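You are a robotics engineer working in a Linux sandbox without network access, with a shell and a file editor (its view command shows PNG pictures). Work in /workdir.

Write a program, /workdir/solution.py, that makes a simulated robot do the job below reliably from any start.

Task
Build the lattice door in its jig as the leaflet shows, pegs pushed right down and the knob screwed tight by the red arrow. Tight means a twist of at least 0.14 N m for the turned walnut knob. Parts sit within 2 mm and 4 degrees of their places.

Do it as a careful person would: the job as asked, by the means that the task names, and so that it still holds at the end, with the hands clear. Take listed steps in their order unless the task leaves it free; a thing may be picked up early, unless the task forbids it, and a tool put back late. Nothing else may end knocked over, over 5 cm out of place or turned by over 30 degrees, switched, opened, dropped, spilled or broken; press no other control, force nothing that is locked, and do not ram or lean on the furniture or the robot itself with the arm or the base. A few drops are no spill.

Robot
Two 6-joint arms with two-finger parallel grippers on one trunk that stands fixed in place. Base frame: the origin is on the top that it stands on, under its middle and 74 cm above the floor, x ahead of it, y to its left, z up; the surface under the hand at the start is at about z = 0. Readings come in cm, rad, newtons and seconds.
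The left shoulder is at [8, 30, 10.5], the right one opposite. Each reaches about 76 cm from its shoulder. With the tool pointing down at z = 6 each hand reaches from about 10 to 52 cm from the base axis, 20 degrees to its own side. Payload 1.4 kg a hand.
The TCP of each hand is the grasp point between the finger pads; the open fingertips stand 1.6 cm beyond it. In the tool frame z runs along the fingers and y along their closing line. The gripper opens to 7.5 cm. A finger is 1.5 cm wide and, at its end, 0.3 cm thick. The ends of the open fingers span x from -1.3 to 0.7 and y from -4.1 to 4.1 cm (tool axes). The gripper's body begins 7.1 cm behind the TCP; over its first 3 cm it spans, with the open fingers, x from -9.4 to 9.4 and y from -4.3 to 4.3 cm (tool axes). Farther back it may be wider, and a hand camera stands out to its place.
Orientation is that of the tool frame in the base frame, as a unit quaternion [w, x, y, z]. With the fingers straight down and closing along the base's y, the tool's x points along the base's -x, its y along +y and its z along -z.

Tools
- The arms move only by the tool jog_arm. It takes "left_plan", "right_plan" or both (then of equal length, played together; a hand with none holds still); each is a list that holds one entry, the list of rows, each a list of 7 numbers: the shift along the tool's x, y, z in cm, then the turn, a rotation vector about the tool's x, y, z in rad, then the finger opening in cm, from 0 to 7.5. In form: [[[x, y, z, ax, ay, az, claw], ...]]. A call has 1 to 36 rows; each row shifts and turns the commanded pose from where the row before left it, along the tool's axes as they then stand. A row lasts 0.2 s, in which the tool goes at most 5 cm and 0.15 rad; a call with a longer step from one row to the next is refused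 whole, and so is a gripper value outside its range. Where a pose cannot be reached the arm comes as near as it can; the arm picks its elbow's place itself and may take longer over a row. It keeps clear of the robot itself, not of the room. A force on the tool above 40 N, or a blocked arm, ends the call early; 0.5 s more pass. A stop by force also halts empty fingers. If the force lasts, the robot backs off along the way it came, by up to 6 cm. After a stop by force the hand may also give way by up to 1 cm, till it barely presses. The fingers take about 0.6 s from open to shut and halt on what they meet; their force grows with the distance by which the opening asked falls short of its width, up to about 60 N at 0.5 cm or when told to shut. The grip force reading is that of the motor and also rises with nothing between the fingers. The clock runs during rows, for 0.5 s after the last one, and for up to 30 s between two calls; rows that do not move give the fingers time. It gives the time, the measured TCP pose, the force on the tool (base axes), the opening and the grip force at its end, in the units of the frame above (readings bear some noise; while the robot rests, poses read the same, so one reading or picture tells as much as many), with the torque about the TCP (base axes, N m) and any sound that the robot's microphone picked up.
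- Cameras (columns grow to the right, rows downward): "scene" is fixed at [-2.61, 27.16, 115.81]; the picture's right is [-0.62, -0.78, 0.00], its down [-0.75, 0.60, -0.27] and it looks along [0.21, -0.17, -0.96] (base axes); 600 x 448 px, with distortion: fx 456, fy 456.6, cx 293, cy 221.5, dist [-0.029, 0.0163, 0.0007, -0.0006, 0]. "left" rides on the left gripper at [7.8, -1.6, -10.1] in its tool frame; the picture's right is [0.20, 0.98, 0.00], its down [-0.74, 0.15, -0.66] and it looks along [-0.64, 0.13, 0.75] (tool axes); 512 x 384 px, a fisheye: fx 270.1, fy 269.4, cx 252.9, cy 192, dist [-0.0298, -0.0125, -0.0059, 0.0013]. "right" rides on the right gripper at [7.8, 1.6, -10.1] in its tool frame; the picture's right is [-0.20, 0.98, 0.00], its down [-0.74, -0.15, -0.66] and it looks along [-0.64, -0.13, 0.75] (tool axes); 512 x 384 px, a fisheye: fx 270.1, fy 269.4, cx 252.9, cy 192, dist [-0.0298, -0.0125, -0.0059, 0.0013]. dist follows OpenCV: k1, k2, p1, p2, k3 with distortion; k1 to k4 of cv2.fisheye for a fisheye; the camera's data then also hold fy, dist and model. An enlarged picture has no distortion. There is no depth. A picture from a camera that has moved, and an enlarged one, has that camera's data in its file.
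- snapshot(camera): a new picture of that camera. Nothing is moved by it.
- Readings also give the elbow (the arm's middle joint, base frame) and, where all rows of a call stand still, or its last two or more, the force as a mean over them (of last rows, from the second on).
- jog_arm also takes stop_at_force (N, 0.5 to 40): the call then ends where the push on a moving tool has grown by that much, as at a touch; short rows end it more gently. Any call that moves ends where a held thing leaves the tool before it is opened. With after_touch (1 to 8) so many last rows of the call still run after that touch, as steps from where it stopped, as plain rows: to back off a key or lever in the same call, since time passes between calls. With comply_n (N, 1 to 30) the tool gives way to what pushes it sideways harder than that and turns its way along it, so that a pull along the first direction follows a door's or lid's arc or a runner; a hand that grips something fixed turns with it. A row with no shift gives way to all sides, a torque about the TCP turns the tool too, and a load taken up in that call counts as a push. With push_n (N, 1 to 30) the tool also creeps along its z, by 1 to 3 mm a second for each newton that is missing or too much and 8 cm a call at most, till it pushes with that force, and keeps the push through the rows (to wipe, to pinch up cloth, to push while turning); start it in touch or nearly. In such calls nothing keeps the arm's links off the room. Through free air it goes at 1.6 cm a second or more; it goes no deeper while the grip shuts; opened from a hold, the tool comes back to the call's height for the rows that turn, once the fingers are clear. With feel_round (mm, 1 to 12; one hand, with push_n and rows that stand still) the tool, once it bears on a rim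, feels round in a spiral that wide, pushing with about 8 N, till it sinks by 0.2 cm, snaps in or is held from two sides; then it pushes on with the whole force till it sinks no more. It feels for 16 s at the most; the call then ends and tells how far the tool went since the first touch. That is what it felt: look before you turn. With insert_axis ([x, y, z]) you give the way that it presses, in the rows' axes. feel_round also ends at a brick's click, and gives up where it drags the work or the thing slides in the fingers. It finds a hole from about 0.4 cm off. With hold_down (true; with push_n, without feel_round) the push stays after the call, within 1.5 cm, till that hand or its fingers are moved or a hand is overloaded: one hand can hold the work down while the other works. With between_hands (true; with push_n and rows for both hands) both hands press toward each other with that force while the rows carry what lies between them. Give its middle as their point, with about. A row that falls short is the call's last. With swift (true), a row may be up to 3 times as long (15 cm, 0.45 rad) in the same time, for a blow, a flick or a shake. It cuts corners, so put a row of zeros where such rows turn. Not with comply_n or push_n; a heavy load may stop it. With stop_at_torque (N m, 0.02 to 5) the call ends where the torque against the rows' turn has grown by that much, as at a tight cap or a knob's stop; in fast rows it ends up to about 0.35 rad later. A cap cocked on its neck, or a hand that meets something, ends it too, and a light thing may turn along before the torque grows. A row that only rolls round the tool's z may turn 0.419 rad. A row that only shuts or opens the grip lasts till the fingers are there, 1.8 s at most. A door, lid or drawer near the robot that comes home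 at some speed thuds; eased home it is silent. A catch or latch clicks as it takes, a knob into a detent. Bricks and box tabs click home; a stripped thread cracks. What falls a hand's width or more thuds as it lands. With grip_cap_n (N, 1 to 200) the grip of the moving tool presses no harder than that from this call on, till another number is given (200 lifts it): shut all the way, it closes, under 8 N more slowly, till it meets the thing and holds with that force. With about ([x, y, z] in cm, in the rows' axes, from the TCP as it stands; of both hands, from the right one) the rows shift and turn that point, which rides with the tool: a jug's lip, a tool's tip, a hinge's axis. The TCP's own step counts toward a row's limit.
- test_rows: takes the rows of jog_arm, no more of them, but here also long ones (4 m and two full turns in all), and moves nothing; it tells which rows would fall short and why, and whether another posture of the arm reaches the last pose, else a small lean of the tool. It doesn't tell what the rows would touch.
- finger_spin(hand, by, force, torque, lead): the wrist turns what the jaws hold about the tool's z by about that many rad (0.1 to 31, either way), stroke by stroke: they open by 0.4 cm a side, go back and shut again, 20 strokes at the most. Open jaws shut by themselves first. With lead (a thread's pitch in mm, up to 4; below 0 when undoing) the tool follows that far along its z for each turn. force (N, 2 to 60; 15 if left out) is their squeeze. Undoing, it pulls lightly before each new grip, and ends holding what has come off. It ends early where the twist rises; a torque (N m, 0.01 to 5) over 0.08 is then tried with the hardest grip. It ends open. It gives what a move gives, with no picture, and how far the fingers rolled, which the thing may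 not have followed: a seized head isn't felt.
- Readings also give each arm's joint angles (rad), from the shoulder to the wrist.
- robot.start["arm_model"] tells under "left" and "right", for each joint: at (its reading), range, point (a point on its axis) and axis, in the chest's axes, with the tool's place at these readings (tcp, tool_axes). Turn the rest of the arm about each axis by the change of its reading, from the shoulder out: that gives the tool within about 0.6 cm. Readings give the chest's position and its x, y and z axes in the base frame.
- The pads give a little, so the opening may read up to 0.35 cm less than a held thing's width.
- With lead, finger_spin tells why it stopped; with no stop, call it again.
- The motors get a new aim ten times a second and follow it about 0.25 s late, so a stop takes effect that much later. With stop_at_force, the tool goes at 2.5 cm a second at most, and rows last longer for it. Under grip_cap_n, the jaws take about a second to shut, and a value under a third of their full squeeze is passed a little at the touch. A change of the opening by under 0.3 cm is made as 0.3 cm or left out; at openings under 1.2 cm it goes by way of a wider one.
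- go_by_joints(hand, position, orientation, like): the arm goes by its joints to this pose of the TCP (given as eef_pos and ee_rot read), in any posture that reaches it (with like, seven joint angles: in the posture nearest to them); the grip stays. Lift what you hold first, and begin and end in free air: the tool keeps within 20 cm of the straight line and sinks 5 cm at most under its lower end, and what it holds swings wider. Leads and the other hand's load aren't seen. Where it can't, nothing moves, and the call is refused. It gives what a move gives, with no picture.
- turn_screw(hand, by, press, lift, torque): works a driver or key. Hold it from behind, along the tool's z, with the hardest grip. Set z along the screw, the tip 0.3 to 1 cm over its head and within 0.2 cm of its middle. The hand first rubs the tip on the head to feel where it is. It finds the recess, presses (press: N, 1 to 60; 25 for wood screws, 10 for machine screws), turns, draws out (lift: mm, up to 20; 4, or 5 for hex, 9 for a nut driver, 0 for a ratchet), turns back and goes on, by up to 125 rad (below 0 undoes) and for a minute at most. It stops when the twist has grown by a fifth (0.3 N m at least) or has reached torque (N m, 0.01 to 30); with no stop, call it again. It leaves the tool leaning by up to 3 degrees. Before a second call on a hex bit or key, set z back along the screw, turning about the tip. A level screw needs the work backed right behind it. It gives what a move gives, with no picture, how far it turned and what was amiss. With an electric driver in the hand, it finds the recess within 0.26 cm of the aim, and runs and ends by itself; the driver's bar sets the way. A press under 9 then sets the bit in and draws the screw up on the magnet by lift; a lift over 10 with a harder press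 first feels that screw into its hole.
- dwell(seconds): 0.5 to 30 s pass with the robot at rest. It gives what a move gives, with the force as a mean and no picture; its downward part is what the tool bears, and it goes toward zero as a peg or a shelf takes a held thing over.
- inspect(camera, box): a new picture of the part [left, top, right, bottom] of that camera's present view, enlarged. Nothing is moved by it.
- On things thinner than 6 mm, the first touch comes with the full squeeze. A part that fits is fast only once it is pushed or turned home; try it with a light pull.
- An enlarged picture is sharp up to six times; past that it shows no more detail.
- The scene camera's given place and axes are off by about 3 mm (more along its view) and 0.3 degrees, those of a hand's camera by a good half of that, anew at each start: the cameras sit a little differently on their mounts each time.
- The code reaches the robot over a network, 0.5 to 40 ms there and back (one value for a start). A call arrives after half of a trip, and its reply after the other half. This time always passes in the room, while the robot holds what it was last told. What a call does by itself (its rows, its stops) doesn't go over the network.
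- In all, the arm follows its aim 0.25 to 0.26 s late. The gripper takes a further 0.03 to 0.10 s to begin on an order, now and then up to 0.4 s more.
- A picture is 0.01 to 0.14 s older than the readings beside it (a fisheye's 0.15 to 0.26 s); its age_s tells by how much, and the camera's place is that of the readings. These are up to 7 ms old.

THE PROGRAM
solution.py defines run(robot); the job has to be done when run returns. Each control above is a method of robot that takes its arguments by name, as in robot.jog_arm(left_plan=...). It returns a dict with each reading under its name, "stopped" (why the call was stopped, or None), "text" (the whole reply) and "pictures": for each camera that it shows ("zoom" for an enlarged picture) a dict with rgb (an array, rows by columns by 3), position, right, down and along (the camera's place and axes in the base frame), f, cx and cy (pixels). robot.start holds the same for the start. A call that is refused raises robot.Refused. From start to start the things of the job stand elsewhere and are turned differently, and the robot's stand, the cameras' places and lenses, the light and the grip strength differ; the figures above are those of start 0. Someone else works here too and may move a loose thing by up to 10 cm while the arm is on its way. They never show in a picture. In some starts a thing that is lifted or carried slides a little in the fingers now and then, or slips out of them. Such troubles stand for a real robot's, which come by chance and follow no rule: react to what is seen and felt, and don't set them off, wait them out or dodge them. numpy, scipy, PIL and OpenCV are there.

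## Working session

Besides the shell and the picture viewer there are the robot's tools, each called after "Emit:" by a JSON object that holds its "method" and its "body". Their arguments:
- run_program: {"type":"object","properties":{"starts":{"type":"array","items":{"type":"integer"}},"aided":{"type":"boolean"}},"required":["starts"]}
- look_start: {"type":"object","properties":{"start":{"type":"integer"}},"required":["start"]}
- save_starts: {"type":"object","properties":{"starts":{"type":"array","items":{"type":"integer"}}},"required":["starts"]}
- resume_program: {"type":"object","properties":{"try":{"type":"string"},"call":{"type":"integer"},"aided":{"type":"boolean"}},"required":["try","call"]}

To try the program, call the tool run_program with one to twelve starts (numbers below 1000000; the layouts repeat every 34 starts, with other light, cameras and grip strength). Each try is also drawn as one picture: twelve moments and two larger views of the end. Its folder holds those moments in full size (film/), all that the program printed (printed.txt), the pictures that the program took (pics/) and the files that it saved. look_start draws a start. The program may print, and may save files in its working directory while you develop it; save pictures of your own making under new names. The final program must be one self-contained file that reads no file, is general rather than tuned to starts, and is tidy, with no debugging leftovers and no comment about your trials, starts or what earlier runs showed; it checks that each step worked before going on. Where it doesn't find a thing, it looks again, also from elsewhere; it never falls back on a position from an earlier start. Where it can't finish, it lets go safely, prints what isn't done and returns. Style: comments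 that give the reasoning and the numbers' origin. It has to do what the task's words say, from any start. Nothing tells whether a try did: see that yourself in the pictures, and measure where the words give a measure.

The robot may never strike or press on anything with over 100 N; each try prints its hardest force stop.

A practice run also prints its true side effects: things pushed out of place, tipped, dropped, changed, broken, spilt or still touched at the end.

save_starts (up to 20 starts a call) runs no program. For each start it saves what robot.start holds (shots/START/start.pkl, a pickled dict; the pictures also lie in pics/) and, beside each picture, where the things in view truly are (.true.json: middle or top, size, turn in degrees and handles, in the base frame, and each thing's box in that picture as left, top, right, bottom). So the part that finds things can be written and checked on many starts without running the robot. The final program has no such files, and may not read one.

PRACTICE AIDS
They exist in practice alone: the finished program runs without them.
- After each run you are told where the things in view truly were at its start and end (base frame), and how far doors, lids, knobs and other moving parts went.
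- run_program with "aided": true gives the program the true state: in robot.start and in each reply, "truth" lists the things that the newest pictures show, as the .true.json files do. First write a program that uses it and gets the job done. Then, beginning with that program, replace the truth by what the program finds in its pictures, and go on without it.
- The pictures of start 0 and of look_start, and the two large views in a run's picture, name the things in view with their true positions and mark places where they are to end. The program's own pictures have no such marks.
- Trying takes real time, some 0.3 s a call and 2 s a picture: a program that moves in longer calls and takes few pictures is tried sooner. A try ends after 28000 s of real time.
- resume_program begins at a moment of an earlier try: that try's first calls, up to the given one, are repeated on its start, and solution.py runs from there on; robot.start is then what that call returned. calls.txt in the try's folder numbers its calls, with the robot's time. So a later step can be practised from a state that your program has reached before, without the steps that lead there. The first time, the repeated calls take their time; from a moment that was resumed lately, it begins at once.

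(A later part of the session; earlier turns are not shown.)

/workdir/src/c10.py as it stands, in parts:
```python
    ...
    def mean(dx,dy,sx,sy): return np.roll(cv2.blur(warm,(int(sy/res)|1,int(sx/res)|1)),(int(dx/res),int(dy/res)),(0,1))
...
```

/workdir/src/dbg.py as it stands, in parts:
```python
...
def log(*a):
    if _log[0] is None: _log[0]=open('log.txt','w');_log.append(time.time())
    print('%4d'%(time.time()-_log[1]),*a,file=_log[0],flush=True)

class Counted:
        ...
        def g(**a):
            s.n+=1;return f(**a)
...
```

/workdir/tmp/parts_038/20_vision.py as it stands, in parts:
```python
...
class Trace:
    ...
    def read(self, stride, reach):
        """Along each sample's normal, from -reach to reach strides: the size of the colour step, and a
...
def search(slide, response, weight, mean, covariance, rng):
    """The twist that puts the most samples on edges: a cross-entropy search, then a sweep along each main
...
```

```bash
cd /workdir; grep -B7 -A6 "no free way" runs/039_start21/log.txt | cut -c1-220;  grep -B7 -A6 "no free way" runs/039_start25/log.txt | cut -c1-220; awk '/CHECKPOINT.*knob/{p=1} p' runs/039_start23/log.txt | grep -E "CARRY|TROUBLE|SHORT|OBJ|miss| id " | cut -c1-200
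```

```text
1153    seen  [0.  1.  0.6] far [0.5 0.4] roll 0.1
1154          [-0.1  0.4  0.7] far [0.1 1. ] roll 0.1
1166   refit long bar 0.70 443 [ 0.501  0.238 -0.012] [0.071 0.02 ]
1166   review 0.83 521 1 [[0.4, 1.0, 0.7], [0.4, 1.1, 1.1]]
1166   refit short bar 0.89 360 [-0.396  0.756 -0.024] [0.086 0.018]
1169 CARRY short bar left cost 1.3 +z [ 14.403 -20.709   0.6  ] None  spare 2.0  
1169   OBJECTION 2 left hand would fall short: row 36 (row 36: the arm would meet the other arm; short by 1.2 cm and 0.07 rad; no clear posture reaches the last pose fro
1169 TROUBLE there is no free way for the left arm
1173 CARRY short bar right cost 2.3 +z [ 14.403 -20.709   0.6  ] [15.066 -3.038  0.6  ]  spare 2.0  
1179   sight 0.77 439 [-0.059 -0.093 -0.016  0.368 -0.164  0.213] arm [0.004 0.001 0.039] ends (np.True_, array([0.71, 0.94]), array([46, 17]))
1182   sight 0.82 439 [ 0.016  0.006 -0.014  0.134 -0.162 -0.131] arm [-0.017  0.001  0.021] ends (np.True_, array([0.78, 0.88]), array([52, 19]))
1183   grasp miss [ 0.036 -0.033 -0.021 -0.112 -0.131 -0.169] sag [ 0.07   0.091 -0.115] 0.0
1183   width 0.41 0.5 54.3
1186   hold 0.71 160 [ 0.014 -0.025 -0.025 -0.007 -0.642 -0.017] sd [0.014 0.011 0.07  0.287 0.847 0.137]
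 514          [1.4 3.5 1.9] far [2.9 1.1] roll -0.4
 517   align 0.64 299 [ 0.202  0.151 -0.105] [0.005 0.005 0.01  0.043 0.067 0.03 ]
 520   side 0.48 773 [ 0.008  0.003 -0.004] eye [ 0.19  -0.805  0.563]
 520   hold 0.61 271 [-0.022 -0.003 -0.019 -0.045  0.345 -0.03 ] sd [0.013 0.011 0.009 0.178 0.098 0.138]
 520   hold 0.52 495 [ 0.019  0.01   0.007  0.049 -0.035  0.049] sd [0.003 0.004 0.005 0.162 0.043 0.04 ]
 520    seen  [0.5 0.7 0.2] far [0.6 0.2] roll -0.2
 521          [0.2 1.3 1.3] far [1.5 1.4] roll -0.1
 524 TROUBLE there is no free way for the right arm
 528   bearings right 1 0.62 552 [ 0.001 -0.058  0.043]
 532   bearings right 2 0.47 992 [-0.02  -0.023  0.001]
 537   bearings right 1 0.56 351 [-0.054 -0.047 -0.095]
 540 id [24.973 -7.637  1.803] 2 [('studd', '+z', 1813, (752, 1062, 0.0, 0.0)), ('studd', '+z', 1806, (1051, 754, 0.0, 0.0)), ('plain', '+z', 1773, (1031, 742, 0.0, 0.0)), ('plain', '+z', 1728, (737, 998, 0.1, 0.1))] []
 540    round studded stile [1088  598  648  910]
 540 [1, 1, 2, 2, 3, 4, 4, 1] bra+z(17,-21,0.6) sho+z(42,-37,1.5) sho+z(32,-36,1.5) lon+z(27,-41,1.5) bra+z(30,-46,1.5) kno+z(24,-51,2.1) peg+z(17,-50,1.4) bra+z(10,-49,0.6) bra+y(19,-35,0.7) peg+z(33,-52,2.3) sho+z(30,-
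1730 CARRY knob right cost 1.5 +z [ 14.113 -29.815   1.25 ] [13.031  1.967  1.25 ]  spare 2.0  
1732   SHORT right [ 0.282 -0.596  2.46   1.224 -0.026 -0.779] : row 1 (row 1: the arm would meet the robot's body; short by 0.4 cm and 0.0 rad)
1733   SHORT right [ 0.286 -0.596  2.46   1.225 -0.026 -0.78 ] : row 1 (row 1: the arm would meet the robot's body; short by 0.6 cm and 0.0 rad)
1733   SHORT right [ 0.286 -0.596  2.46   1.225 -0.026 -0.78 ] : row 1 (row 1: the arm would meet the robot's body; short by 0.5 cm and 0.0 rad)
1733   miss [-0.302 -0.501  3.851] [0. 0. 0. 0. 0. 0.]
1733 TROUBLE the fingers met something beside the knob
1768 id [ 14.805 -30.787   0.6  ] 2 [('knob', '+z', 707, (365, 414, 0.4, 0.1)), ('knob', '+z', 706, (419, 362, 0.4, 0.1)), ('knob', '+z', 699, (410, 360, 0.4, 0.1)), ('knob', '+z', 698, (357, 416, 0.4
1774 id [39.758 17.137  2.6  ] 3 [] []
1780 id [38.65  30.922  2.622] 3 [] []
1786 id [34.34  31.092  2.6  ] 3 [] []
1786 TROUBLE no knob was to be had
1790 CARRY knob right cost 2.2 +z [ 14.368 -29.546   1.25 ] [13.031  1.967  1.25 ]  spare 2.0  
1793   SHORT right [ 0.563 -0.439  2.457  1.222  0.109 -0.703] : row 2 (row 2: the arm would meet the robot's body; short by 0.3 cm and 0.0 rad)
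1794   SHORT right [ 0.563 -0.44   2.458  1.222  0.109 -0.703] : row 1 (row 1: the arm would meet the robot's body; short by 0.5 cm and 0.0 rad)
1794   SHORT right [ 0.562 -0.44   2.458  1.222  0.109 -0.704] : row 1 (row 1: the arm would meet the robot's body; short by 0.5 cm and 0.0 rad)
1794   miss [0.008 0.006 3.175] [0. 0. 0. 0. 0. 0.]
1794 TROUBLE the fingers met something beside the knob
1827 id [ 13.947 -29.361   0.6  ] 2 [('knob', '+z', 752, (373, 451, 0.4, 0.1)), ('knob', '+z', 751, (447, 362, 0.3, 0.1)), ('knob', '+z', 749, (439, 367, 0.3, 0.1)), ('knob', '+z', 748, (443, 363, 0.3
1834 id [26.902 11.901  2.553] 3 [] []
1841 id [32.307 11.737  2.6  ] 3 [] []
1848 id [38.005 11.589  2.6  ] 3 [] []
1848 TROUBLE no knob was to be had
1852 CARRY knob right cost 3.1 +z [ 14.324 -29.537   1.25 ] [13.031  1.967  1.25 ]  spare 2.0  
1855   grasp miss [ 0.03   0.023  0.022 -0.027  0.193  0.095] sag [ 0.091 -0.003  0.005] 0.0
1867 CARRY knob left cost 1.7 +z [13.095  2.029  1.25 ] [12.948 -1.032  1.25 ]  spare 2.0  
1871   grasp miss [-0.006 -0.071 -0.014 -0.072 -0.021 -0.018] sag [-0.199  0.013  0.112] 0.0
1878 CARRY knob left cost 0.0 +z [13.051 -1.057  1.25 ] None  spare 2.0  
1881   grasp miss [-0.036  0.06  -0.024  0.137 -0.06  -0.036] sag [-0.205 -0.052  0.016] 0.0
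```

```bash
cd /workdir; f(){ awk -v a=$2 -v b=$3 '$1+0>=a && $1+0<=b' runs/039_start$1/log.txt | grep -vE "align|side |refit|sight|grasp|width" | cut -c1-150; }; f 23 1000 1075; echo; f 18 1050 1100
```

```text
1000   review 0.65 48 1 [[0.0, -0.9, 0.1], [0.0, -0.9, 0.1]]
1000 CHECKPOINT 1251 long bar
1004 CARRY long bar left cost 0.1 +z [31.467 -0.713  1.5  ] None  spare 2.0  
1018   hold 0.48 193 [-0.036 -0.042 -0.053 -0.304 -0.242  0.132] sd [0.012 0.005 0.024 0.323 0.578 0.071]
1023   watched True
1023   attempt 0 [1 1 1] [0. 0. 0. 0. 0. 0.]
1028   hold 0.67 229 [-0.003  0.    -0.017 -0.159  0.839 -0.163] sd [0.01  0.012 0.013 0.196 0.092 0.087]
1028   hold 0.61 433 [ 0.014  0.039  0.036  0.21   0.129 -0.134] sd [0.004 0.004 0.006 0.234 0.053 0.037]
1033   hold 0.64 204 [-0.011  0.005  0.015  0.328 -0.051  0.011] sd [0.008 0.004 0.018 0.253 0.165 0.041]
1034    above [-2.8 -2.2 14.6] far [-3.4 20.5] roll -20.3
1035          [-4.1 -0.4  7.5] far [-1.  14.1] roll -19.8
1036          [-0.6  1.8  8.6] far [-0.1 12.7] roll -19.7
1037          [-1.7  1.   8.8] far [-1.  11.3] roll -19.8
1038          [-1.2  2.6  8.1] far [ 0.3 10.3] roll -19.9
1040          [-2.5  3.8  9.5] far [ 1.7 11.5] roll 0.3
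1041          [-3.7  0.5  8.4] far [ 0.8 11.3] roll 0.2
1043          [-3.3 -2.1  8. ] far [-1.6 10.2] roll -0.6
1045          [-0.9  0.9 25. ] far [ 1.4 24.5] roll 0.3
1045   attempt 1 [-1  1  1] [ 0.001  0.106  0.211  0.219  0.005 -0.088]
1052   hold 0.68 229 [ 0.072  0.004 -0.046 -0.114 -0.682  0.129] sd [0.011 0.012 0.012 0.195 0.089 0.085]
1052   hold 0.60 434 [-0.02  -0.015 -0.014  0.388 -0.024  0.025] sd [0.006 0.004 0.006 0.236 0.053 0.036]
1056   hold 0.67 203 [-0.034  0.006  0.025  0.272 -0.04  -0.051] sd [0.008 0.004 0.018 0.25  0.166 0.041]
1056    above [-1.9 -1.5 15.3] far [-1.9 20.5] roll -20.0
1057          [-3.7  0.1  7.3] far [-1.  13.7] roll -19.6
1058          [0.4 0.6 8. ] far [-1.3 11. ] roll -19.6
1059          [1.1 1.5 8.2] far [-1.   9.1] roll -19.6
1061          [1.2 2.7 8.1] far [1.1 7.2] roll -19.5
1063          [-0.   2.   7.4] far [2.2 7.4] roll 0.6
1064          [-0.3  1.   2. ] far [0.9 1.8] roll 0.5
1068   hold 0.70 212 [ 0.063  0.003  0.015 -0.233  0.187  0.117] sd [0.013 0.012 0.014 0.197 0.116 0.104]
1068   hold 0.61 416 [-0.031 -0.006 -0.006 -0.255  0.03  -0.016] sd [0.006 0.004 0.006 0.249 0.058 0.039]
1068    seen  [1.2 0.  1.8] far [-0.2  2.5] roll 0.0
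1072          [-1.3  1.5 -1. ] far [0.9 0.2] roll 0.1

1053   review 0.68 655 1 [[0.7, -0.2, -1.7], [0.9, -0.2, -1.6]]
1054 CARRY long bar left cost 0.6 +z [49.922  1.826  0.6  ] None  spare 2.0  
1061   hold 0.64 187 [-0.073  0.042 -0.039  0.328  0.034  0.038] sd [0.015 0.008 0.053 0.286 0.35  0.085]
1067   watched True
1067   attempt 0 [1 1 1] [0. 0. 0. 0. 0. 0.]
1071   hold 0.60 192 [-0.001 -0.003  0.214 -0.061  0.195 -0.181] sd [0.011 0.012 0.015 0.195 0.108 0.1  ]
1071   hold 0.60 387 [-0.009 -0.008 -0.012  0.167 -0.191  0.219] sd [0.008 0.005 0.008 0.257 0.064 0.066]
1074   hold 0.63 195 [-0.011  0.001  0.012  0.25  -0.031  0.106] sd [0.012 0.005 0.024 0.293 0.148 0.076]
1074    above [-3.4 -2.4 15.6] far [-3.1 21.7] roll -20.2
1075          [-4.5  0.   5.4] far [-0.9 12.7] roll -19.6
1076          [-1.7  1.   7.5] far [-0.1 13.8] roll -19.8
1077          [-2.   1.2  4.8] far [-0.8  9.3] roll -19.5
1078          [-2.   2.   5.6] far [0.8 9.5] roll -19.8
1079          [-2.6  5.8  7.2] far [4.6 9.9] roll 0.3
1080          [-3.7  2.5  6.4] far [3.1 9.3] roll 0.3
1083          [-3.9 -6.6  5.2] far [-4.8  8.7] roll -1.4
1085          [ 0.3 -0.  22.5] far [ 1.2 22. ] roll -0.0
1085   attempt 1 [-1  1  1] [ 0.193  0.192 -0.069  0.424 -0.342 -0.372]
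1091   hold 0.63 173 [-0.055  0.001 -0.126 -0.115 -0.356 -0.022] sd [0.013 0.012 0.015 0.195 0.113 0.103]
1091   hold 0.62 364 [-0.005 -0.018 -0.021 -0.068 -0.045  0.033] sd [0.006 0.005 0.008 0.259 0.066 0.069]
1096   hold 0.67 188 [-0.003 -0.    -0.001  0.234  0.003  0.028] sd [0.008 0.005 0.022 0.287 0.135 0.077]
1096    above [-2.7 -2.8 16.5] far [-3.4 21.7] roll -20.2
1097          [-2.5 -0.5  7.4] far [-1.  12.9] roll -19.6
1100          [2.3 0.9 8.5] far [-1.8 10.9] roll -19.9
```

```bash
cd /workdir; f(){ awk -v a=$2 -v b=$3 '$1+0>=a && $1+0<=b' runs/039_start$1/log.txt | grep -vE "align|side |refit|sight" | cut -c1-150; }; f 28 1090 1145; echo; f 26 1370 1412; ls runs/039_start28 | grep hold | wc -l
```

```text
1097   review 0.63 342 1 [[0.6, -0.1, 0.5], [0.6, 0.1, 0.6]]
1098 CARRY short bar right cost 1.9 +z [ 51.54  -59.374   1.13 ] None  spare 2.0  
1107   grasp miss [ 0.077 -0.028  0.088 -0.239 -0.011  0.033] sag [0.276 0.503 0.102] 0.0
1108   width 0.42 0.5 52.1
1110   hold 0.59 181 [-0.038 -0.043 -0.024 -0.02  -0.119 -0.473] sd [0.02  0.014 0.038 0.15  0.209 0.136]
1116   watched True
1116   attempt 0 [1 1 1] [0. 0. 0. 0. 0. 0.]
1121   hold 0.59 165 [ 0.084  0.002 -0.086  0.077  0.341  0.048] sd [0.011 0.012 0.008 0.196 0.127 0.195]
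1121   hold 0.50 350 [-0.024  0.033 -0.008 -0.15   0.073  0.237] sd [0.006 0.006 0.007 0.153 0.052 0.118]
1127   hold 0.53 181 [-0.033 -0.007  0.03  -0.291 -0.193  0.164] sd [0.015 0.009 0.024 0.145 0.13  0.11 ]
1128    above [-1.9 -1.8 16.8] far [-2.1 20.8] roll -19.8
1129          [-2.5 -1.9 10.9] far [-2.1 15.2] roll -20.1
1131          [ 2.7  0.6 10.7] far [-1.2 13.5] roll -20.1
1133          [ 2.4 -0.8  8.3] far [-1.6  8.2] roll -19.7
1135          [2.  0.8 8.2] far [0.6 7.5] roll -20.1
1139          [-0.9  1.   5.5] far [1.4 5.7] roll -0.6
1141          [-0.8 -0.4  3.6] far [-0.4  3.2] roll -0.4

1374   review 0.65 409 1 [[0.2, -0.1, 0.4], [0.2, 0.1, 0.5]]
1374 CHECKPOINT 2132 brace
1388 CARRY brace left cost 0.9 +z [35.51   3.953  1.279] None  spare 2.0  
1391   grasp miss [-0.03   0.055 -0.142 -0.311  0.113  0.063] sag [ 0.072  0.115 -0.366] 0.0
1392   width 0.3 0.4 59.3
1393   hold 0.65 49 [ 0.235  0.018 -0.023  0.158  0.666  0.101] sd [0.035 0.014 0.082 0.313 0.726 0.222]
1396   watched True
1396   attempt 0 [1 1 1] [0. 0. 0. 0. 0. 0.]
1399   hold 0.83 65 [ 0.386  0.004 -0.245 -0.101 -2.013 -0.084] sd [0.006 0.012 0.007 0.197 0.153 0.197]
1399   hold 0.69 115 [-0.003 -0.002 -0.003  0.148 -0.022 -0.009] sd [0.006 0.007 0.005 0.289 0.115 0.179]
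1401   hold 0.68 50 [-0.095 -0.    -0.007  0.116 -0.006  0.179] sd [0.013 0.008 0.029 0.387 0.167 0.193]
1401    above [-3.5  1.3 15.2] far [ 1.2 22.4] roll 0.0
1402          [-3.1  0.9  9. ] far [ 0.8 16.1] roll 0.0
1403          [1.  0.3 6.5] far [ 0.4 13.2] roll 0.0
1405          [ 2.6 -0.6  3.1] far [-0.2  3. ] roll 0.4
1408          [ 2.  -0.6  3.7] far [-0.4  3.5] roll 0.3
1409          [ 2.  -0.7  1.2] far [-0.4  0.8] roll 0.2
242
```

```bash
cd /workdir; cat > src/s43.py <<'E'
import re,glob,collections,numpy as np,sys
R=[]
for f in sorted(glob.glob('runs/03[789]_*/log.txt')):
    L=open(f).read().splitlines();kind=None
    for i,l in enumerate(L):
        m=re.search(r'CARRY (.*?) (left|right)',l)
        if m: kind=m.group(1)+' '+m.group(2)[0]
        m=re.search(r'attempt (\d) \[ ?(-?1) +(-?1)',l)
        if m: sg=m.group(2),m.group(3)
        if ' above ' in l and 'bar' in kind:
            j=i+1
            while j<len(L) and not re.search('attempt|review|TROUBLE',L[j]): j+=1
            xs=[[float(v) for g in re.findall(r'\[(.*?)\]',x) for v in g.split()] for x in L[i:j] if 'far' in x]
            if len(xs)<7: continue
            first=max(xs[6][2],xs[6][4])<6.5
            R.append((kind,sg,first,xs,f[5:16],L[i][:4]))
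for kind in ('long bar l','long bar r','short bar l','short bar r'):
  for sg in sorted({r[1] for r in R}):
    rs=[r for r in R if r[0]==kind and r[1]==sg]
    if not rs: continue
    A=np.array([[r[3][0][0],r[3][1][0],r[3][2][0],r[3][3][0],r[3][0][1],r[3][1][1],r[3][1][2],r[3][3][4]] for r in rs if r[2]])
    print(kind,sg,len(rs),'ok',len(A),A.mean(0).round(1) if len(A) else '',A.std(0).round(1) if len(A) else '')
    for r in rs:
        if not r[2]: print('      ',r[4],r[5],' | '.join(' '.join('%.1f'%v for v in x) for x in r[3][:7]))
E
python3 src/s43.py
```

```text
long bar l ('-1', '1') 9 ok 9 [-2.2 -3.1  1.7  2.1 -2.3 -1.3  8.6  9.3] [0.4 0.6 0.8 0.7 0.6 0.7 1.2 0.6]
long bar l ('1', '1') 50 ok 40 [-2.4 -3.7  2.1  1.8 -2.1 -1.7  9.   8.8] [0.6 0.8 0.8 0.9 0.6 0.7 1.1 1.3]
       037_start15 1914 -2.5 -1.9 13.8 -2.0 18.5 | -5.5 -0.9 7.0 -0.7 15.4 | -2.3 2.0 7.5 0.4 13.6 | -2.1 2.1 7.2 0.1 11.7 | -2.6 3.8 8.1 1.2 11.8 | -3.8 5.9 8.9 4.2 11.3 | -4.2 3.4 8.1 2.2 11.1
       037_start2/  861 -2.8 -3.3 15.9 -3.3 21.5 | -3.7 -1.3 9.6 -2.3 16.0 | 6.1 4.8 12.3 0.7 11.5 | 9.8 6.8 11.9 1.7 5.5 | 9.1 9.7 11.4 7.5 3.4 | 5.1 12.6 11.4 10.8 5.1 | 3.8 8.1 10.8 5.9 5.7
       039_start18 1074 -3.4 -2.4 15.6 -3.1 21.7 | -4.5 0.0 5.4 -0.9 12.7 | -1.7 1.0 7.5 -0.1 13.8 | -2.0 1.2 4.8 -0.8 9.3 | -2.0 2.0 5.6 0.8 9.5 | -2.6 5.8 7.2 4.6 9.9 | -3.7 2.5 6.4 3.1 9.3
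       039_start23 1034 -2.8 -2.2 14.6 -3.4 20.5 | -4.1 -0.4 7.5 -1.0 14.1 | -0.6 1.8 8.6 -0.1 12.7 | -1.7 1.0 8.8 -1.0 11.3 | -1.2 2.6 8.1 0.3 10.3 | -2.5 3.8 9.5 1.7 11.5 | -3.7 0.5 8.4 0.8 11.3
       039_start23 1119 -2.6 -1.5 13.8 -1.7 19.1 | -4.0 -0.8 8.4 -1.5 15.4 | -1.4 1.2 8.6 -1.1 13.9 | -1.4 1.1 8.4 -1.0 11.1 | -2.2 2.2 7.9 0.6 10.4 | -2.9 3.6 9.4 2.8 11.3 | -3.5 1.2 7.6 1.1 11.1
       039_start26 1042 -2.3 -2.4 14.5 -2.4 19.3 | -4.0 -0.8 8.8 -0.9 14.7 | 3.3 1.0 10.6 -2.0 11.0 | 3.0 1.1 10.4 -1.3 8.4 | 2.0 1.3 10.1 -0.4 8.0 | 2.0 3.3 10.8 1.9 5.8 | 1.8 2.1 10.2 0.3 6.2
       039_start27 1009 -3.1 -1.4 14.9 -2.0 19.0 | -3.9 -2.0 9.0 -1.8 15.1 | 12.2 7.0 10.6 2.2 6.9 | 12.4 7.0 10.9 1.8 2.4 | 11.2 8.7 10.3 7.4 1.4 | 7.6 12.6 10.3 12.2 3.3 | 6.3 9.7 9.4 8.0 4.1
       039_start27 1194 -2.8 -1.8 15.6 -3.1 20.8 | -5.1 -2.3 7.4 -2.4 14.9 | -2.0 0.3 8.0 -1.3 13.9 | -2.7 0.9 7.3 -1.1 11.5 | -2.9 1.4 7.4 -0.4 11.2 | -3.9 3.2 8.4 2.5 11.1 | -4.3 1.3 6.9 1.3 11.0
       039_start32 1028 -3.4 -3.2 15.7 -4.0 20.9 | -4.8 -0.4 7.7 -1.4 15.2 | -0.9 2.0 9.2 0.2 14.4 | -1.3 2.1 7.6 0.1 10.2 | -2.8 3.1 7.3 1.8 10.9 | -2.3 6.9 8.3 6.2 10.8 | -3.1 4.7 7.2 4.9 10.9
       039_start32 1097 -3.0 -2.4 15.8 -2.1 20.2 | -4.6 0.8 7.0 -0.0 14.1 | -1.7 1.9 8.0 0.2 14.1 | -1.2 2.5 7.2 -0.1 10.2 | -2.4 3.1 7.3 1.7 10.9 | -2.5 6.9 7.6 5.4 10.7 | -3.5 3.7 7.4 4.1 10.5
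long bar r ('-1', '1') 1 ok 1 [-1.7 -4.2  2.2  2.7 -2.  -2.3 10.8  8.9] [0. 0. 0. 0. 0. 0. 0. 0.]
long bar r ('1', '1') 18 ok 17 [-2.3 -2.7  2.6  2.5 -2.2 -1.9 10.3  9.4] [0.6 0.8 0.6 0.7 0.6 0.9 1.3 0.9]
       039_start28  874 -3.2 -2.2 15.9 -1.6 20.1 | -2.0 -3.4 11.8 -3.6 15.6 | -2.1 -3.2 11.4 -3.2 15.4 | 2.5 -0.4 11.0 -3.1 13.8 | 2.3 -0.0 10.3 -2.1 9.9 | 3.0 2.2 9.1 1.3 6.8 | 2.3 2.6 6.9 2.3 5.3
short bar l ('-1', '1') 2 ok 2 [-2.3 -2.2  2.2  2.2 -1.5 -1.   8.6  8.1] [0.4 0.6 0.4 0.  0.2 0.1 0.2 1.5]
short bar l ('1', '-1') 1 ok 1 [-2.7 -3.7  1.8  1.6 -1.2 -1.7 11.4 10.9] [0. 0. 0. 0. 0. 0. 0. 0.]
short bar l ('1', '1') 65 ok 58 [-2.5 -3.5  2.2  2.  -2.  -1.6  9.   9.7] [0.5 1.  0.7 0.6 0.5 0.6 1.2 1. ]
       037_start13 1738 -2.3 -2.0 14.7 -2.8 19.9 | -6.8 -0.9 6.1 -1.4 13.3 | -4.2 0.4 7.0 -1.0 14.1 | -5.0 0.5 7.6 -1.2 11.1 | -4.7 1.6 7.5 0.4 10.5 | -4.8 1.8 8.9 1.2 11.2 | -5.6 0.0 8.0 0.4 10.7
       037_start29 1529 -2.3 -2.2 16.6 -2.9 21.1 | -6.3 -0.4 7.6 -0.9 14.2 | -3.9 1.1 7.3 -0.2 13.6 | -3.6 1.8 8.6 -0.1 10.8 | -3.8 2.5 9.4 1.7 10.7 | -3.4 2.5 8.1 2.7 10.3 | -4.2 0.7 8.4 1.5 9.9
       037_start8/ 1691 -1.8 -2.6 16.3 -2.5 20.5 | -5.3 -1.2 8.4 -1.3 15.0 | -3.3 -0.5 7.7 -1.8 13.8 | -3.6 -0.1 7.7 -1.8 10.4 | -3.4 0.8 8.0 -0.1 10.1 | -3.3 2.7 8.7 3.1 10.5 | -4.1 1.0 8.8 1.7 10.6
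       038_start1/ 1497 -2.1 -2.4 15.9 -2.7 20.4 | -4.1 -1.6 8.7 -2.6 14.4 | 3.0 -0.8 9.5 -3.0 12.4 | 2.5 -0.0 10.2 -3.2 10.3 | 2.3 1.4 9.6 0.4 8.4 | 2.6 1.8 6.7 1.3 5.5 | 2.2 -0.1 6.6 0.1 4.8
       038_start11 2008 -2.9 -2.4 14.6 -2.6 19.4 | -6.4 -1.3 6.8 -1.4 13.5 | -3.9 0.4 6.7 -1.4 13.5 | -3.8 0.2 7.5 -1.3 10.8 | -3.9 1.0 7.4 -0.6 10.1 | -3.6 1.8 7.9 1.2 11.0 | -4.7 -0.3 7.3 0.0 10.4
       038_start7/ 1363 -2.5 -2.7 14.0 -2.9 19.1 | -5.6 -0.3 7.3 -1.2 14.2 | -4.4 1.3 6.5 -0.2 13.7 | -3.5 1.2 8.7 -0.4 11.9 | -3.9 2.6 8.3 1.1 11.2 | -4.5 3.1 7.0 2.5 10.9 | -4.9 1.9 6.7 1.6 10.9
       039_start27 1338 -2.3 -2.5 15.2 -3.0 19.7 | -7.3 -0.1 6.2 -0.5 14.2 | -2.8 1.4 7.1 -0.4 14.1 | -3.2 1.3 7.1 -0.7 10.3 | -3.2 1.9 7.2 0.7 9.4 | -2.9 3.2 7.9 2.7 9.7 | -3.6 1.3 5.0 1.4 7.5
short bar r ('-1', '-1') 1 ok 0  
       038_start6/ 1437 -3.0 -2.2 16.8 -3.4 22.5 | -2.6 -2.1 11.1 -3.1 16.1 | 2.4 -0.4 8.5 -2.2 11.5 | 2.4 -0.4 8.5 -2.2 8.0 | 1.6 0.8 7.1 0.6 6.7 | 1.5 2.7 7.5 2.4 5.3 | 1.1 1.0 6.7 0.4 5.1
short bar r ('-1', '1') 2 ok 2 [-3.  -2.2  1.5  1.4 -2.  -1.5  9.  10.6] [0.3 0.4 0.2 0.4 0.1 0.  0.1 0.2]
short bar r ('1', '-1') 29 ok 26 [-2.6 -3.4  2.3  2.  -2.  -1.4  9.1  9.6] [0.6 1.  0.7 0.6 0.7 0.7 1.3 1. ]
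       038_start6/ 1407 -3.8 -2.1 13.5 -1.7 18.5 | -4.9 -1.1 10.4 -1.5 16.1 | 15.8 -0.9 16.0 -5.1 11.8 | 13.6 0.4 13.8 -4.2 7.5 | 10.4 3.8 11.9 1.6 6.7 | 6.4 3.1 11.4 3.1 7.7 | 5.7 1.2 11.5 0.6 8.1
       039_start20 1256 -2.3 -2.0 14.7 -2.3 19.1 | -5.2 -0.8 8.5 -1.5 14.9 | 2.2 0.7 9.1 -2.2 12.3 | 1.9 1.0 9.2 -1.7 10.5 | 2.4 2.0 9.0 1.0 7.7 | 2.4 0.4 7.0 0.7 7.2 | 1.1 -1.6 6.9 -1.6 7.1
       039_start28 1428 -1.3 -0.9 15.2 -2.1 19.9 | -2.3 -1.2 11.3 -1.7 15.2 | 2.9 -1.4 11.8 -3.5 14.0 | 2.7 -1.2 12.6 -3.3 11.3 | 2.4 1.6 11.0 0.8 8.7 | 1.8 1.1 8.1 0.9 6.3 | 1.2 -0.5 7.5 -0.0 5.8
short bar r ('1', '1') 4 ok 3 [-2.7 -3.2  1.   1.5 -2.3 -1.8  9.   9.1] [0.6 0.5 1.4 0.9 0.3 0.2 1.4 1. ]
       039_start19 1434 -2.0 -1.7 17.3 -2.1 21.6 | -6.0 -0.7 5.8 -2.0 13.6 | -4.2 -0.7 5.9 -3.2 13.5 | -4.1 -0.8 6.8 -3.4 11.4 | -4.7 1.0 6.9 -1.9 10.9 | -5.0 2.4 7.6 0.0 10.6 | -4.7 1.6 6.8 -0.4 9.7
```

```bash
cd /workdir; f(){ awk -v a=$2 -v b=$3 '$1+0>=a && $1+0<=b' runs/039_start$1/log.txt | grep -vE "refit|sight" | cut -c1-150; }; f 28 1139 1165; f 28 1360 1470 | grep -vE "align|side|hold"; ls -l --time-style=+%s runs/039_start28/d0*.jpg | awk '{print $6,$7}' | head -1; grep -n "hold" runs/039_start28/log.txt | awk '$2>=1140 && $2<=1160' | head -3; ls runs/039_start28 | grep -n -E "review" | sed -n 11,14p
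```

```text
1139          [-0.9  1.   5.5] far [1.4 5.7] roll -0.6
1141          [-0.8 -0.4  3.6] far [-0.4  3.2] roll -0.4
1144   align 0.51 1829 [0.041 0.046 0.106] [0.002 0.003 0.003 0.02  0.016 0.015]
1147   side 0.53 2033 [ 0.062 -0.026  0.029] eye [0.164 0.794 0.585]
1147   hold 0.60 139 [ 0.043  0.    -0.02   0.106  0.252 -0.026] sd [0.014 0.012 0.011 0.195 0.149 0.196]
1147   hold 0.55 291 [-0.006  0.     0.006 -0.142 -0.014  0.087] sd [0.009 0.007 0.009 0.15  0.065 0.134]
1147    seen  [-0.6 -0.1  4.4] far [-0.3  3.8] roll -0.3
1152          [ 1.4 -0.6  5. ] far [-0.1  3.8] roll -0.3
1157          [0.5 0.3 4.5] far [0.2 4. ] roll -0.0
1161          [ 1.6 -0.6  5.1] far [-0.4  3.7] roll -0.0
1165          [-0.1  0.6  4.5] far [0.6 4.4] roll 0.2
1362          [-0.2  1.   4.6] far [0.9 4.6] roll 0.4
1365          [0.5 0.8 4.7] far [0.2 4.3] roll 0.3
1367          [ 1.  -0.5 24.1] far [-1.1 23.2] roll -0.2
1367 TROUBLE the short bar does not go in
1373   set down [-0.027 -0.254  0.54   0.032  0.093  0.032]
1380 id [20.214 -0.06   0.6  ] 2 [('short', '+z', 1686, (619, 1080, 0.1, 0.0)), ('short', '+z', 1678, (1081, 610, 0.1, 0.0)), ('short', '-z', 1578, (6
1380    round short bar [1136 1028 1028 1136]
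1380 [0, 0, 0, 0, 1, 4, 0, 1] kno+z(28,-66,1.2) bra+z(28,-73,0.6) bra+z(59,-66,0.6) bra+z(64,-59,0.6) bra+z(54,-47,0.6) sho+z(20,0,0.6)
1409 CARRY short bar right cost 0.3 +z [20.271  0.025  0.6  ] None  spare 2.0  
1415   grasp miss [ 0.011  0.025 -0.044 -0.142  0.191 -0.012] sag [-0.009  0.329 -0.238] 0.0
1415   width 0.42 0.5 52.1
1420   watched True
1420   attempt 0 [ 1 -1  1] [0. 0. 0. 0. 0. 0.]
1428    above [-1.3 -0.9 15.2] far [-2.1 19.9] roll 20.0
1428          [-2.3 -1.2 11.3] far [-1.7 15.2] roll 20.0
1430          [ 2.9 -1.4 11.8] far [-3.5 14. ] roll 20.0
1431          [ 2.7 -1.2 12.6] far [-3.3 11.3] roll 20.3
1432          [ 2.4  1.6 11. ] far [0.8 8.7] roll 19.5
1435          [1.8 1.1 8.1] far [0.9 6.3] roll 0.3
1436          [ 1.2 -0.5  7.5] far [-0.   5.8] roll 0.2
1439          [-1.1  0.3  1.8] far [0.1 1.5] roll -0.4
1442    seen  [-0.4  0.5  0.2] far [-0.2  0.6] roll -0.4
1444          [-0.2 -0.5  0.9] far [-0.3  0.2] roll -0.0
1451   review 0.77 348 1 [[-0.6, 0.0, 0.6], [-0.6, 0.5, 0.9]]
1451 CHECKPOINT 1812 brace
1452 CARRY brace right cost 0.9 +z [ 27.721 -72.64    0.6  ] None  spare 2.0  
1456   grasp miss [ 0.168 -0.004 -0.08   0.113  0.369  0.01 ] sag [ 0.463  0.603 -0.526] 0.0
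1456   width 0.28 0.4 52.7
1461   watched True
1461   attempt 0 [1 1 1] [0. 0. 0. 0. 0. 0.]
1467    above [-3.4  0.3 14.7] far [ 0.1 21.8] roll 0.0
1468          [-3.2 -0.5  7.9] far [-0.6 15. ] roll 0.0
1469          [1.9 0.9 7. ] far [ 1.1 13.6] roll 0.2
1798301655 runs/039_start28/d0001_id.jpg
180:d0171_review.jpg
195:d0186_review.jpg
265:d0256_review.jpg
276:d0267_review.jpg
```

```bash
cd /workdir; ls; wc -l parts/*; cat build.py
```

```text
build.py
lg.sh
lg2.sh
mont.py
parts
pics
runs
shots
solution.py
src
start0
tmp
   107 parts/00_head.py
    86 parts/10_shapes.py
   212 parts/15_things.py
   250 parts/20_vision.py
   387 parts/30_arm.py
   216 parts/40_bench.py
   514 parts/50_survey.py
   196 parts/60_handling.py
   162 parts/70_plan.py
   263 parts/80_fitting.py
   111 parts/85_knob.py
   159 parts/90_job.py
  2663 total
import glob,sys,re
src=''.join(open(f).read() for f in sorted(glob.glob('/workdir/parts/*.py')))
args=sys.argv[1:]
if args and args[0]=='final':
    src=''.join(l for l in src.splitlines(True) if '#DBG' not in l)
else:
    src+='\n'+open('/workdir/src/dbg.py').read()
    for a in args: src+='\n'+open(a).read()
open('/workdir/solution.py','w').write(src.rstrip()+'\n')
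compile(src,'solution.py','exec')
```

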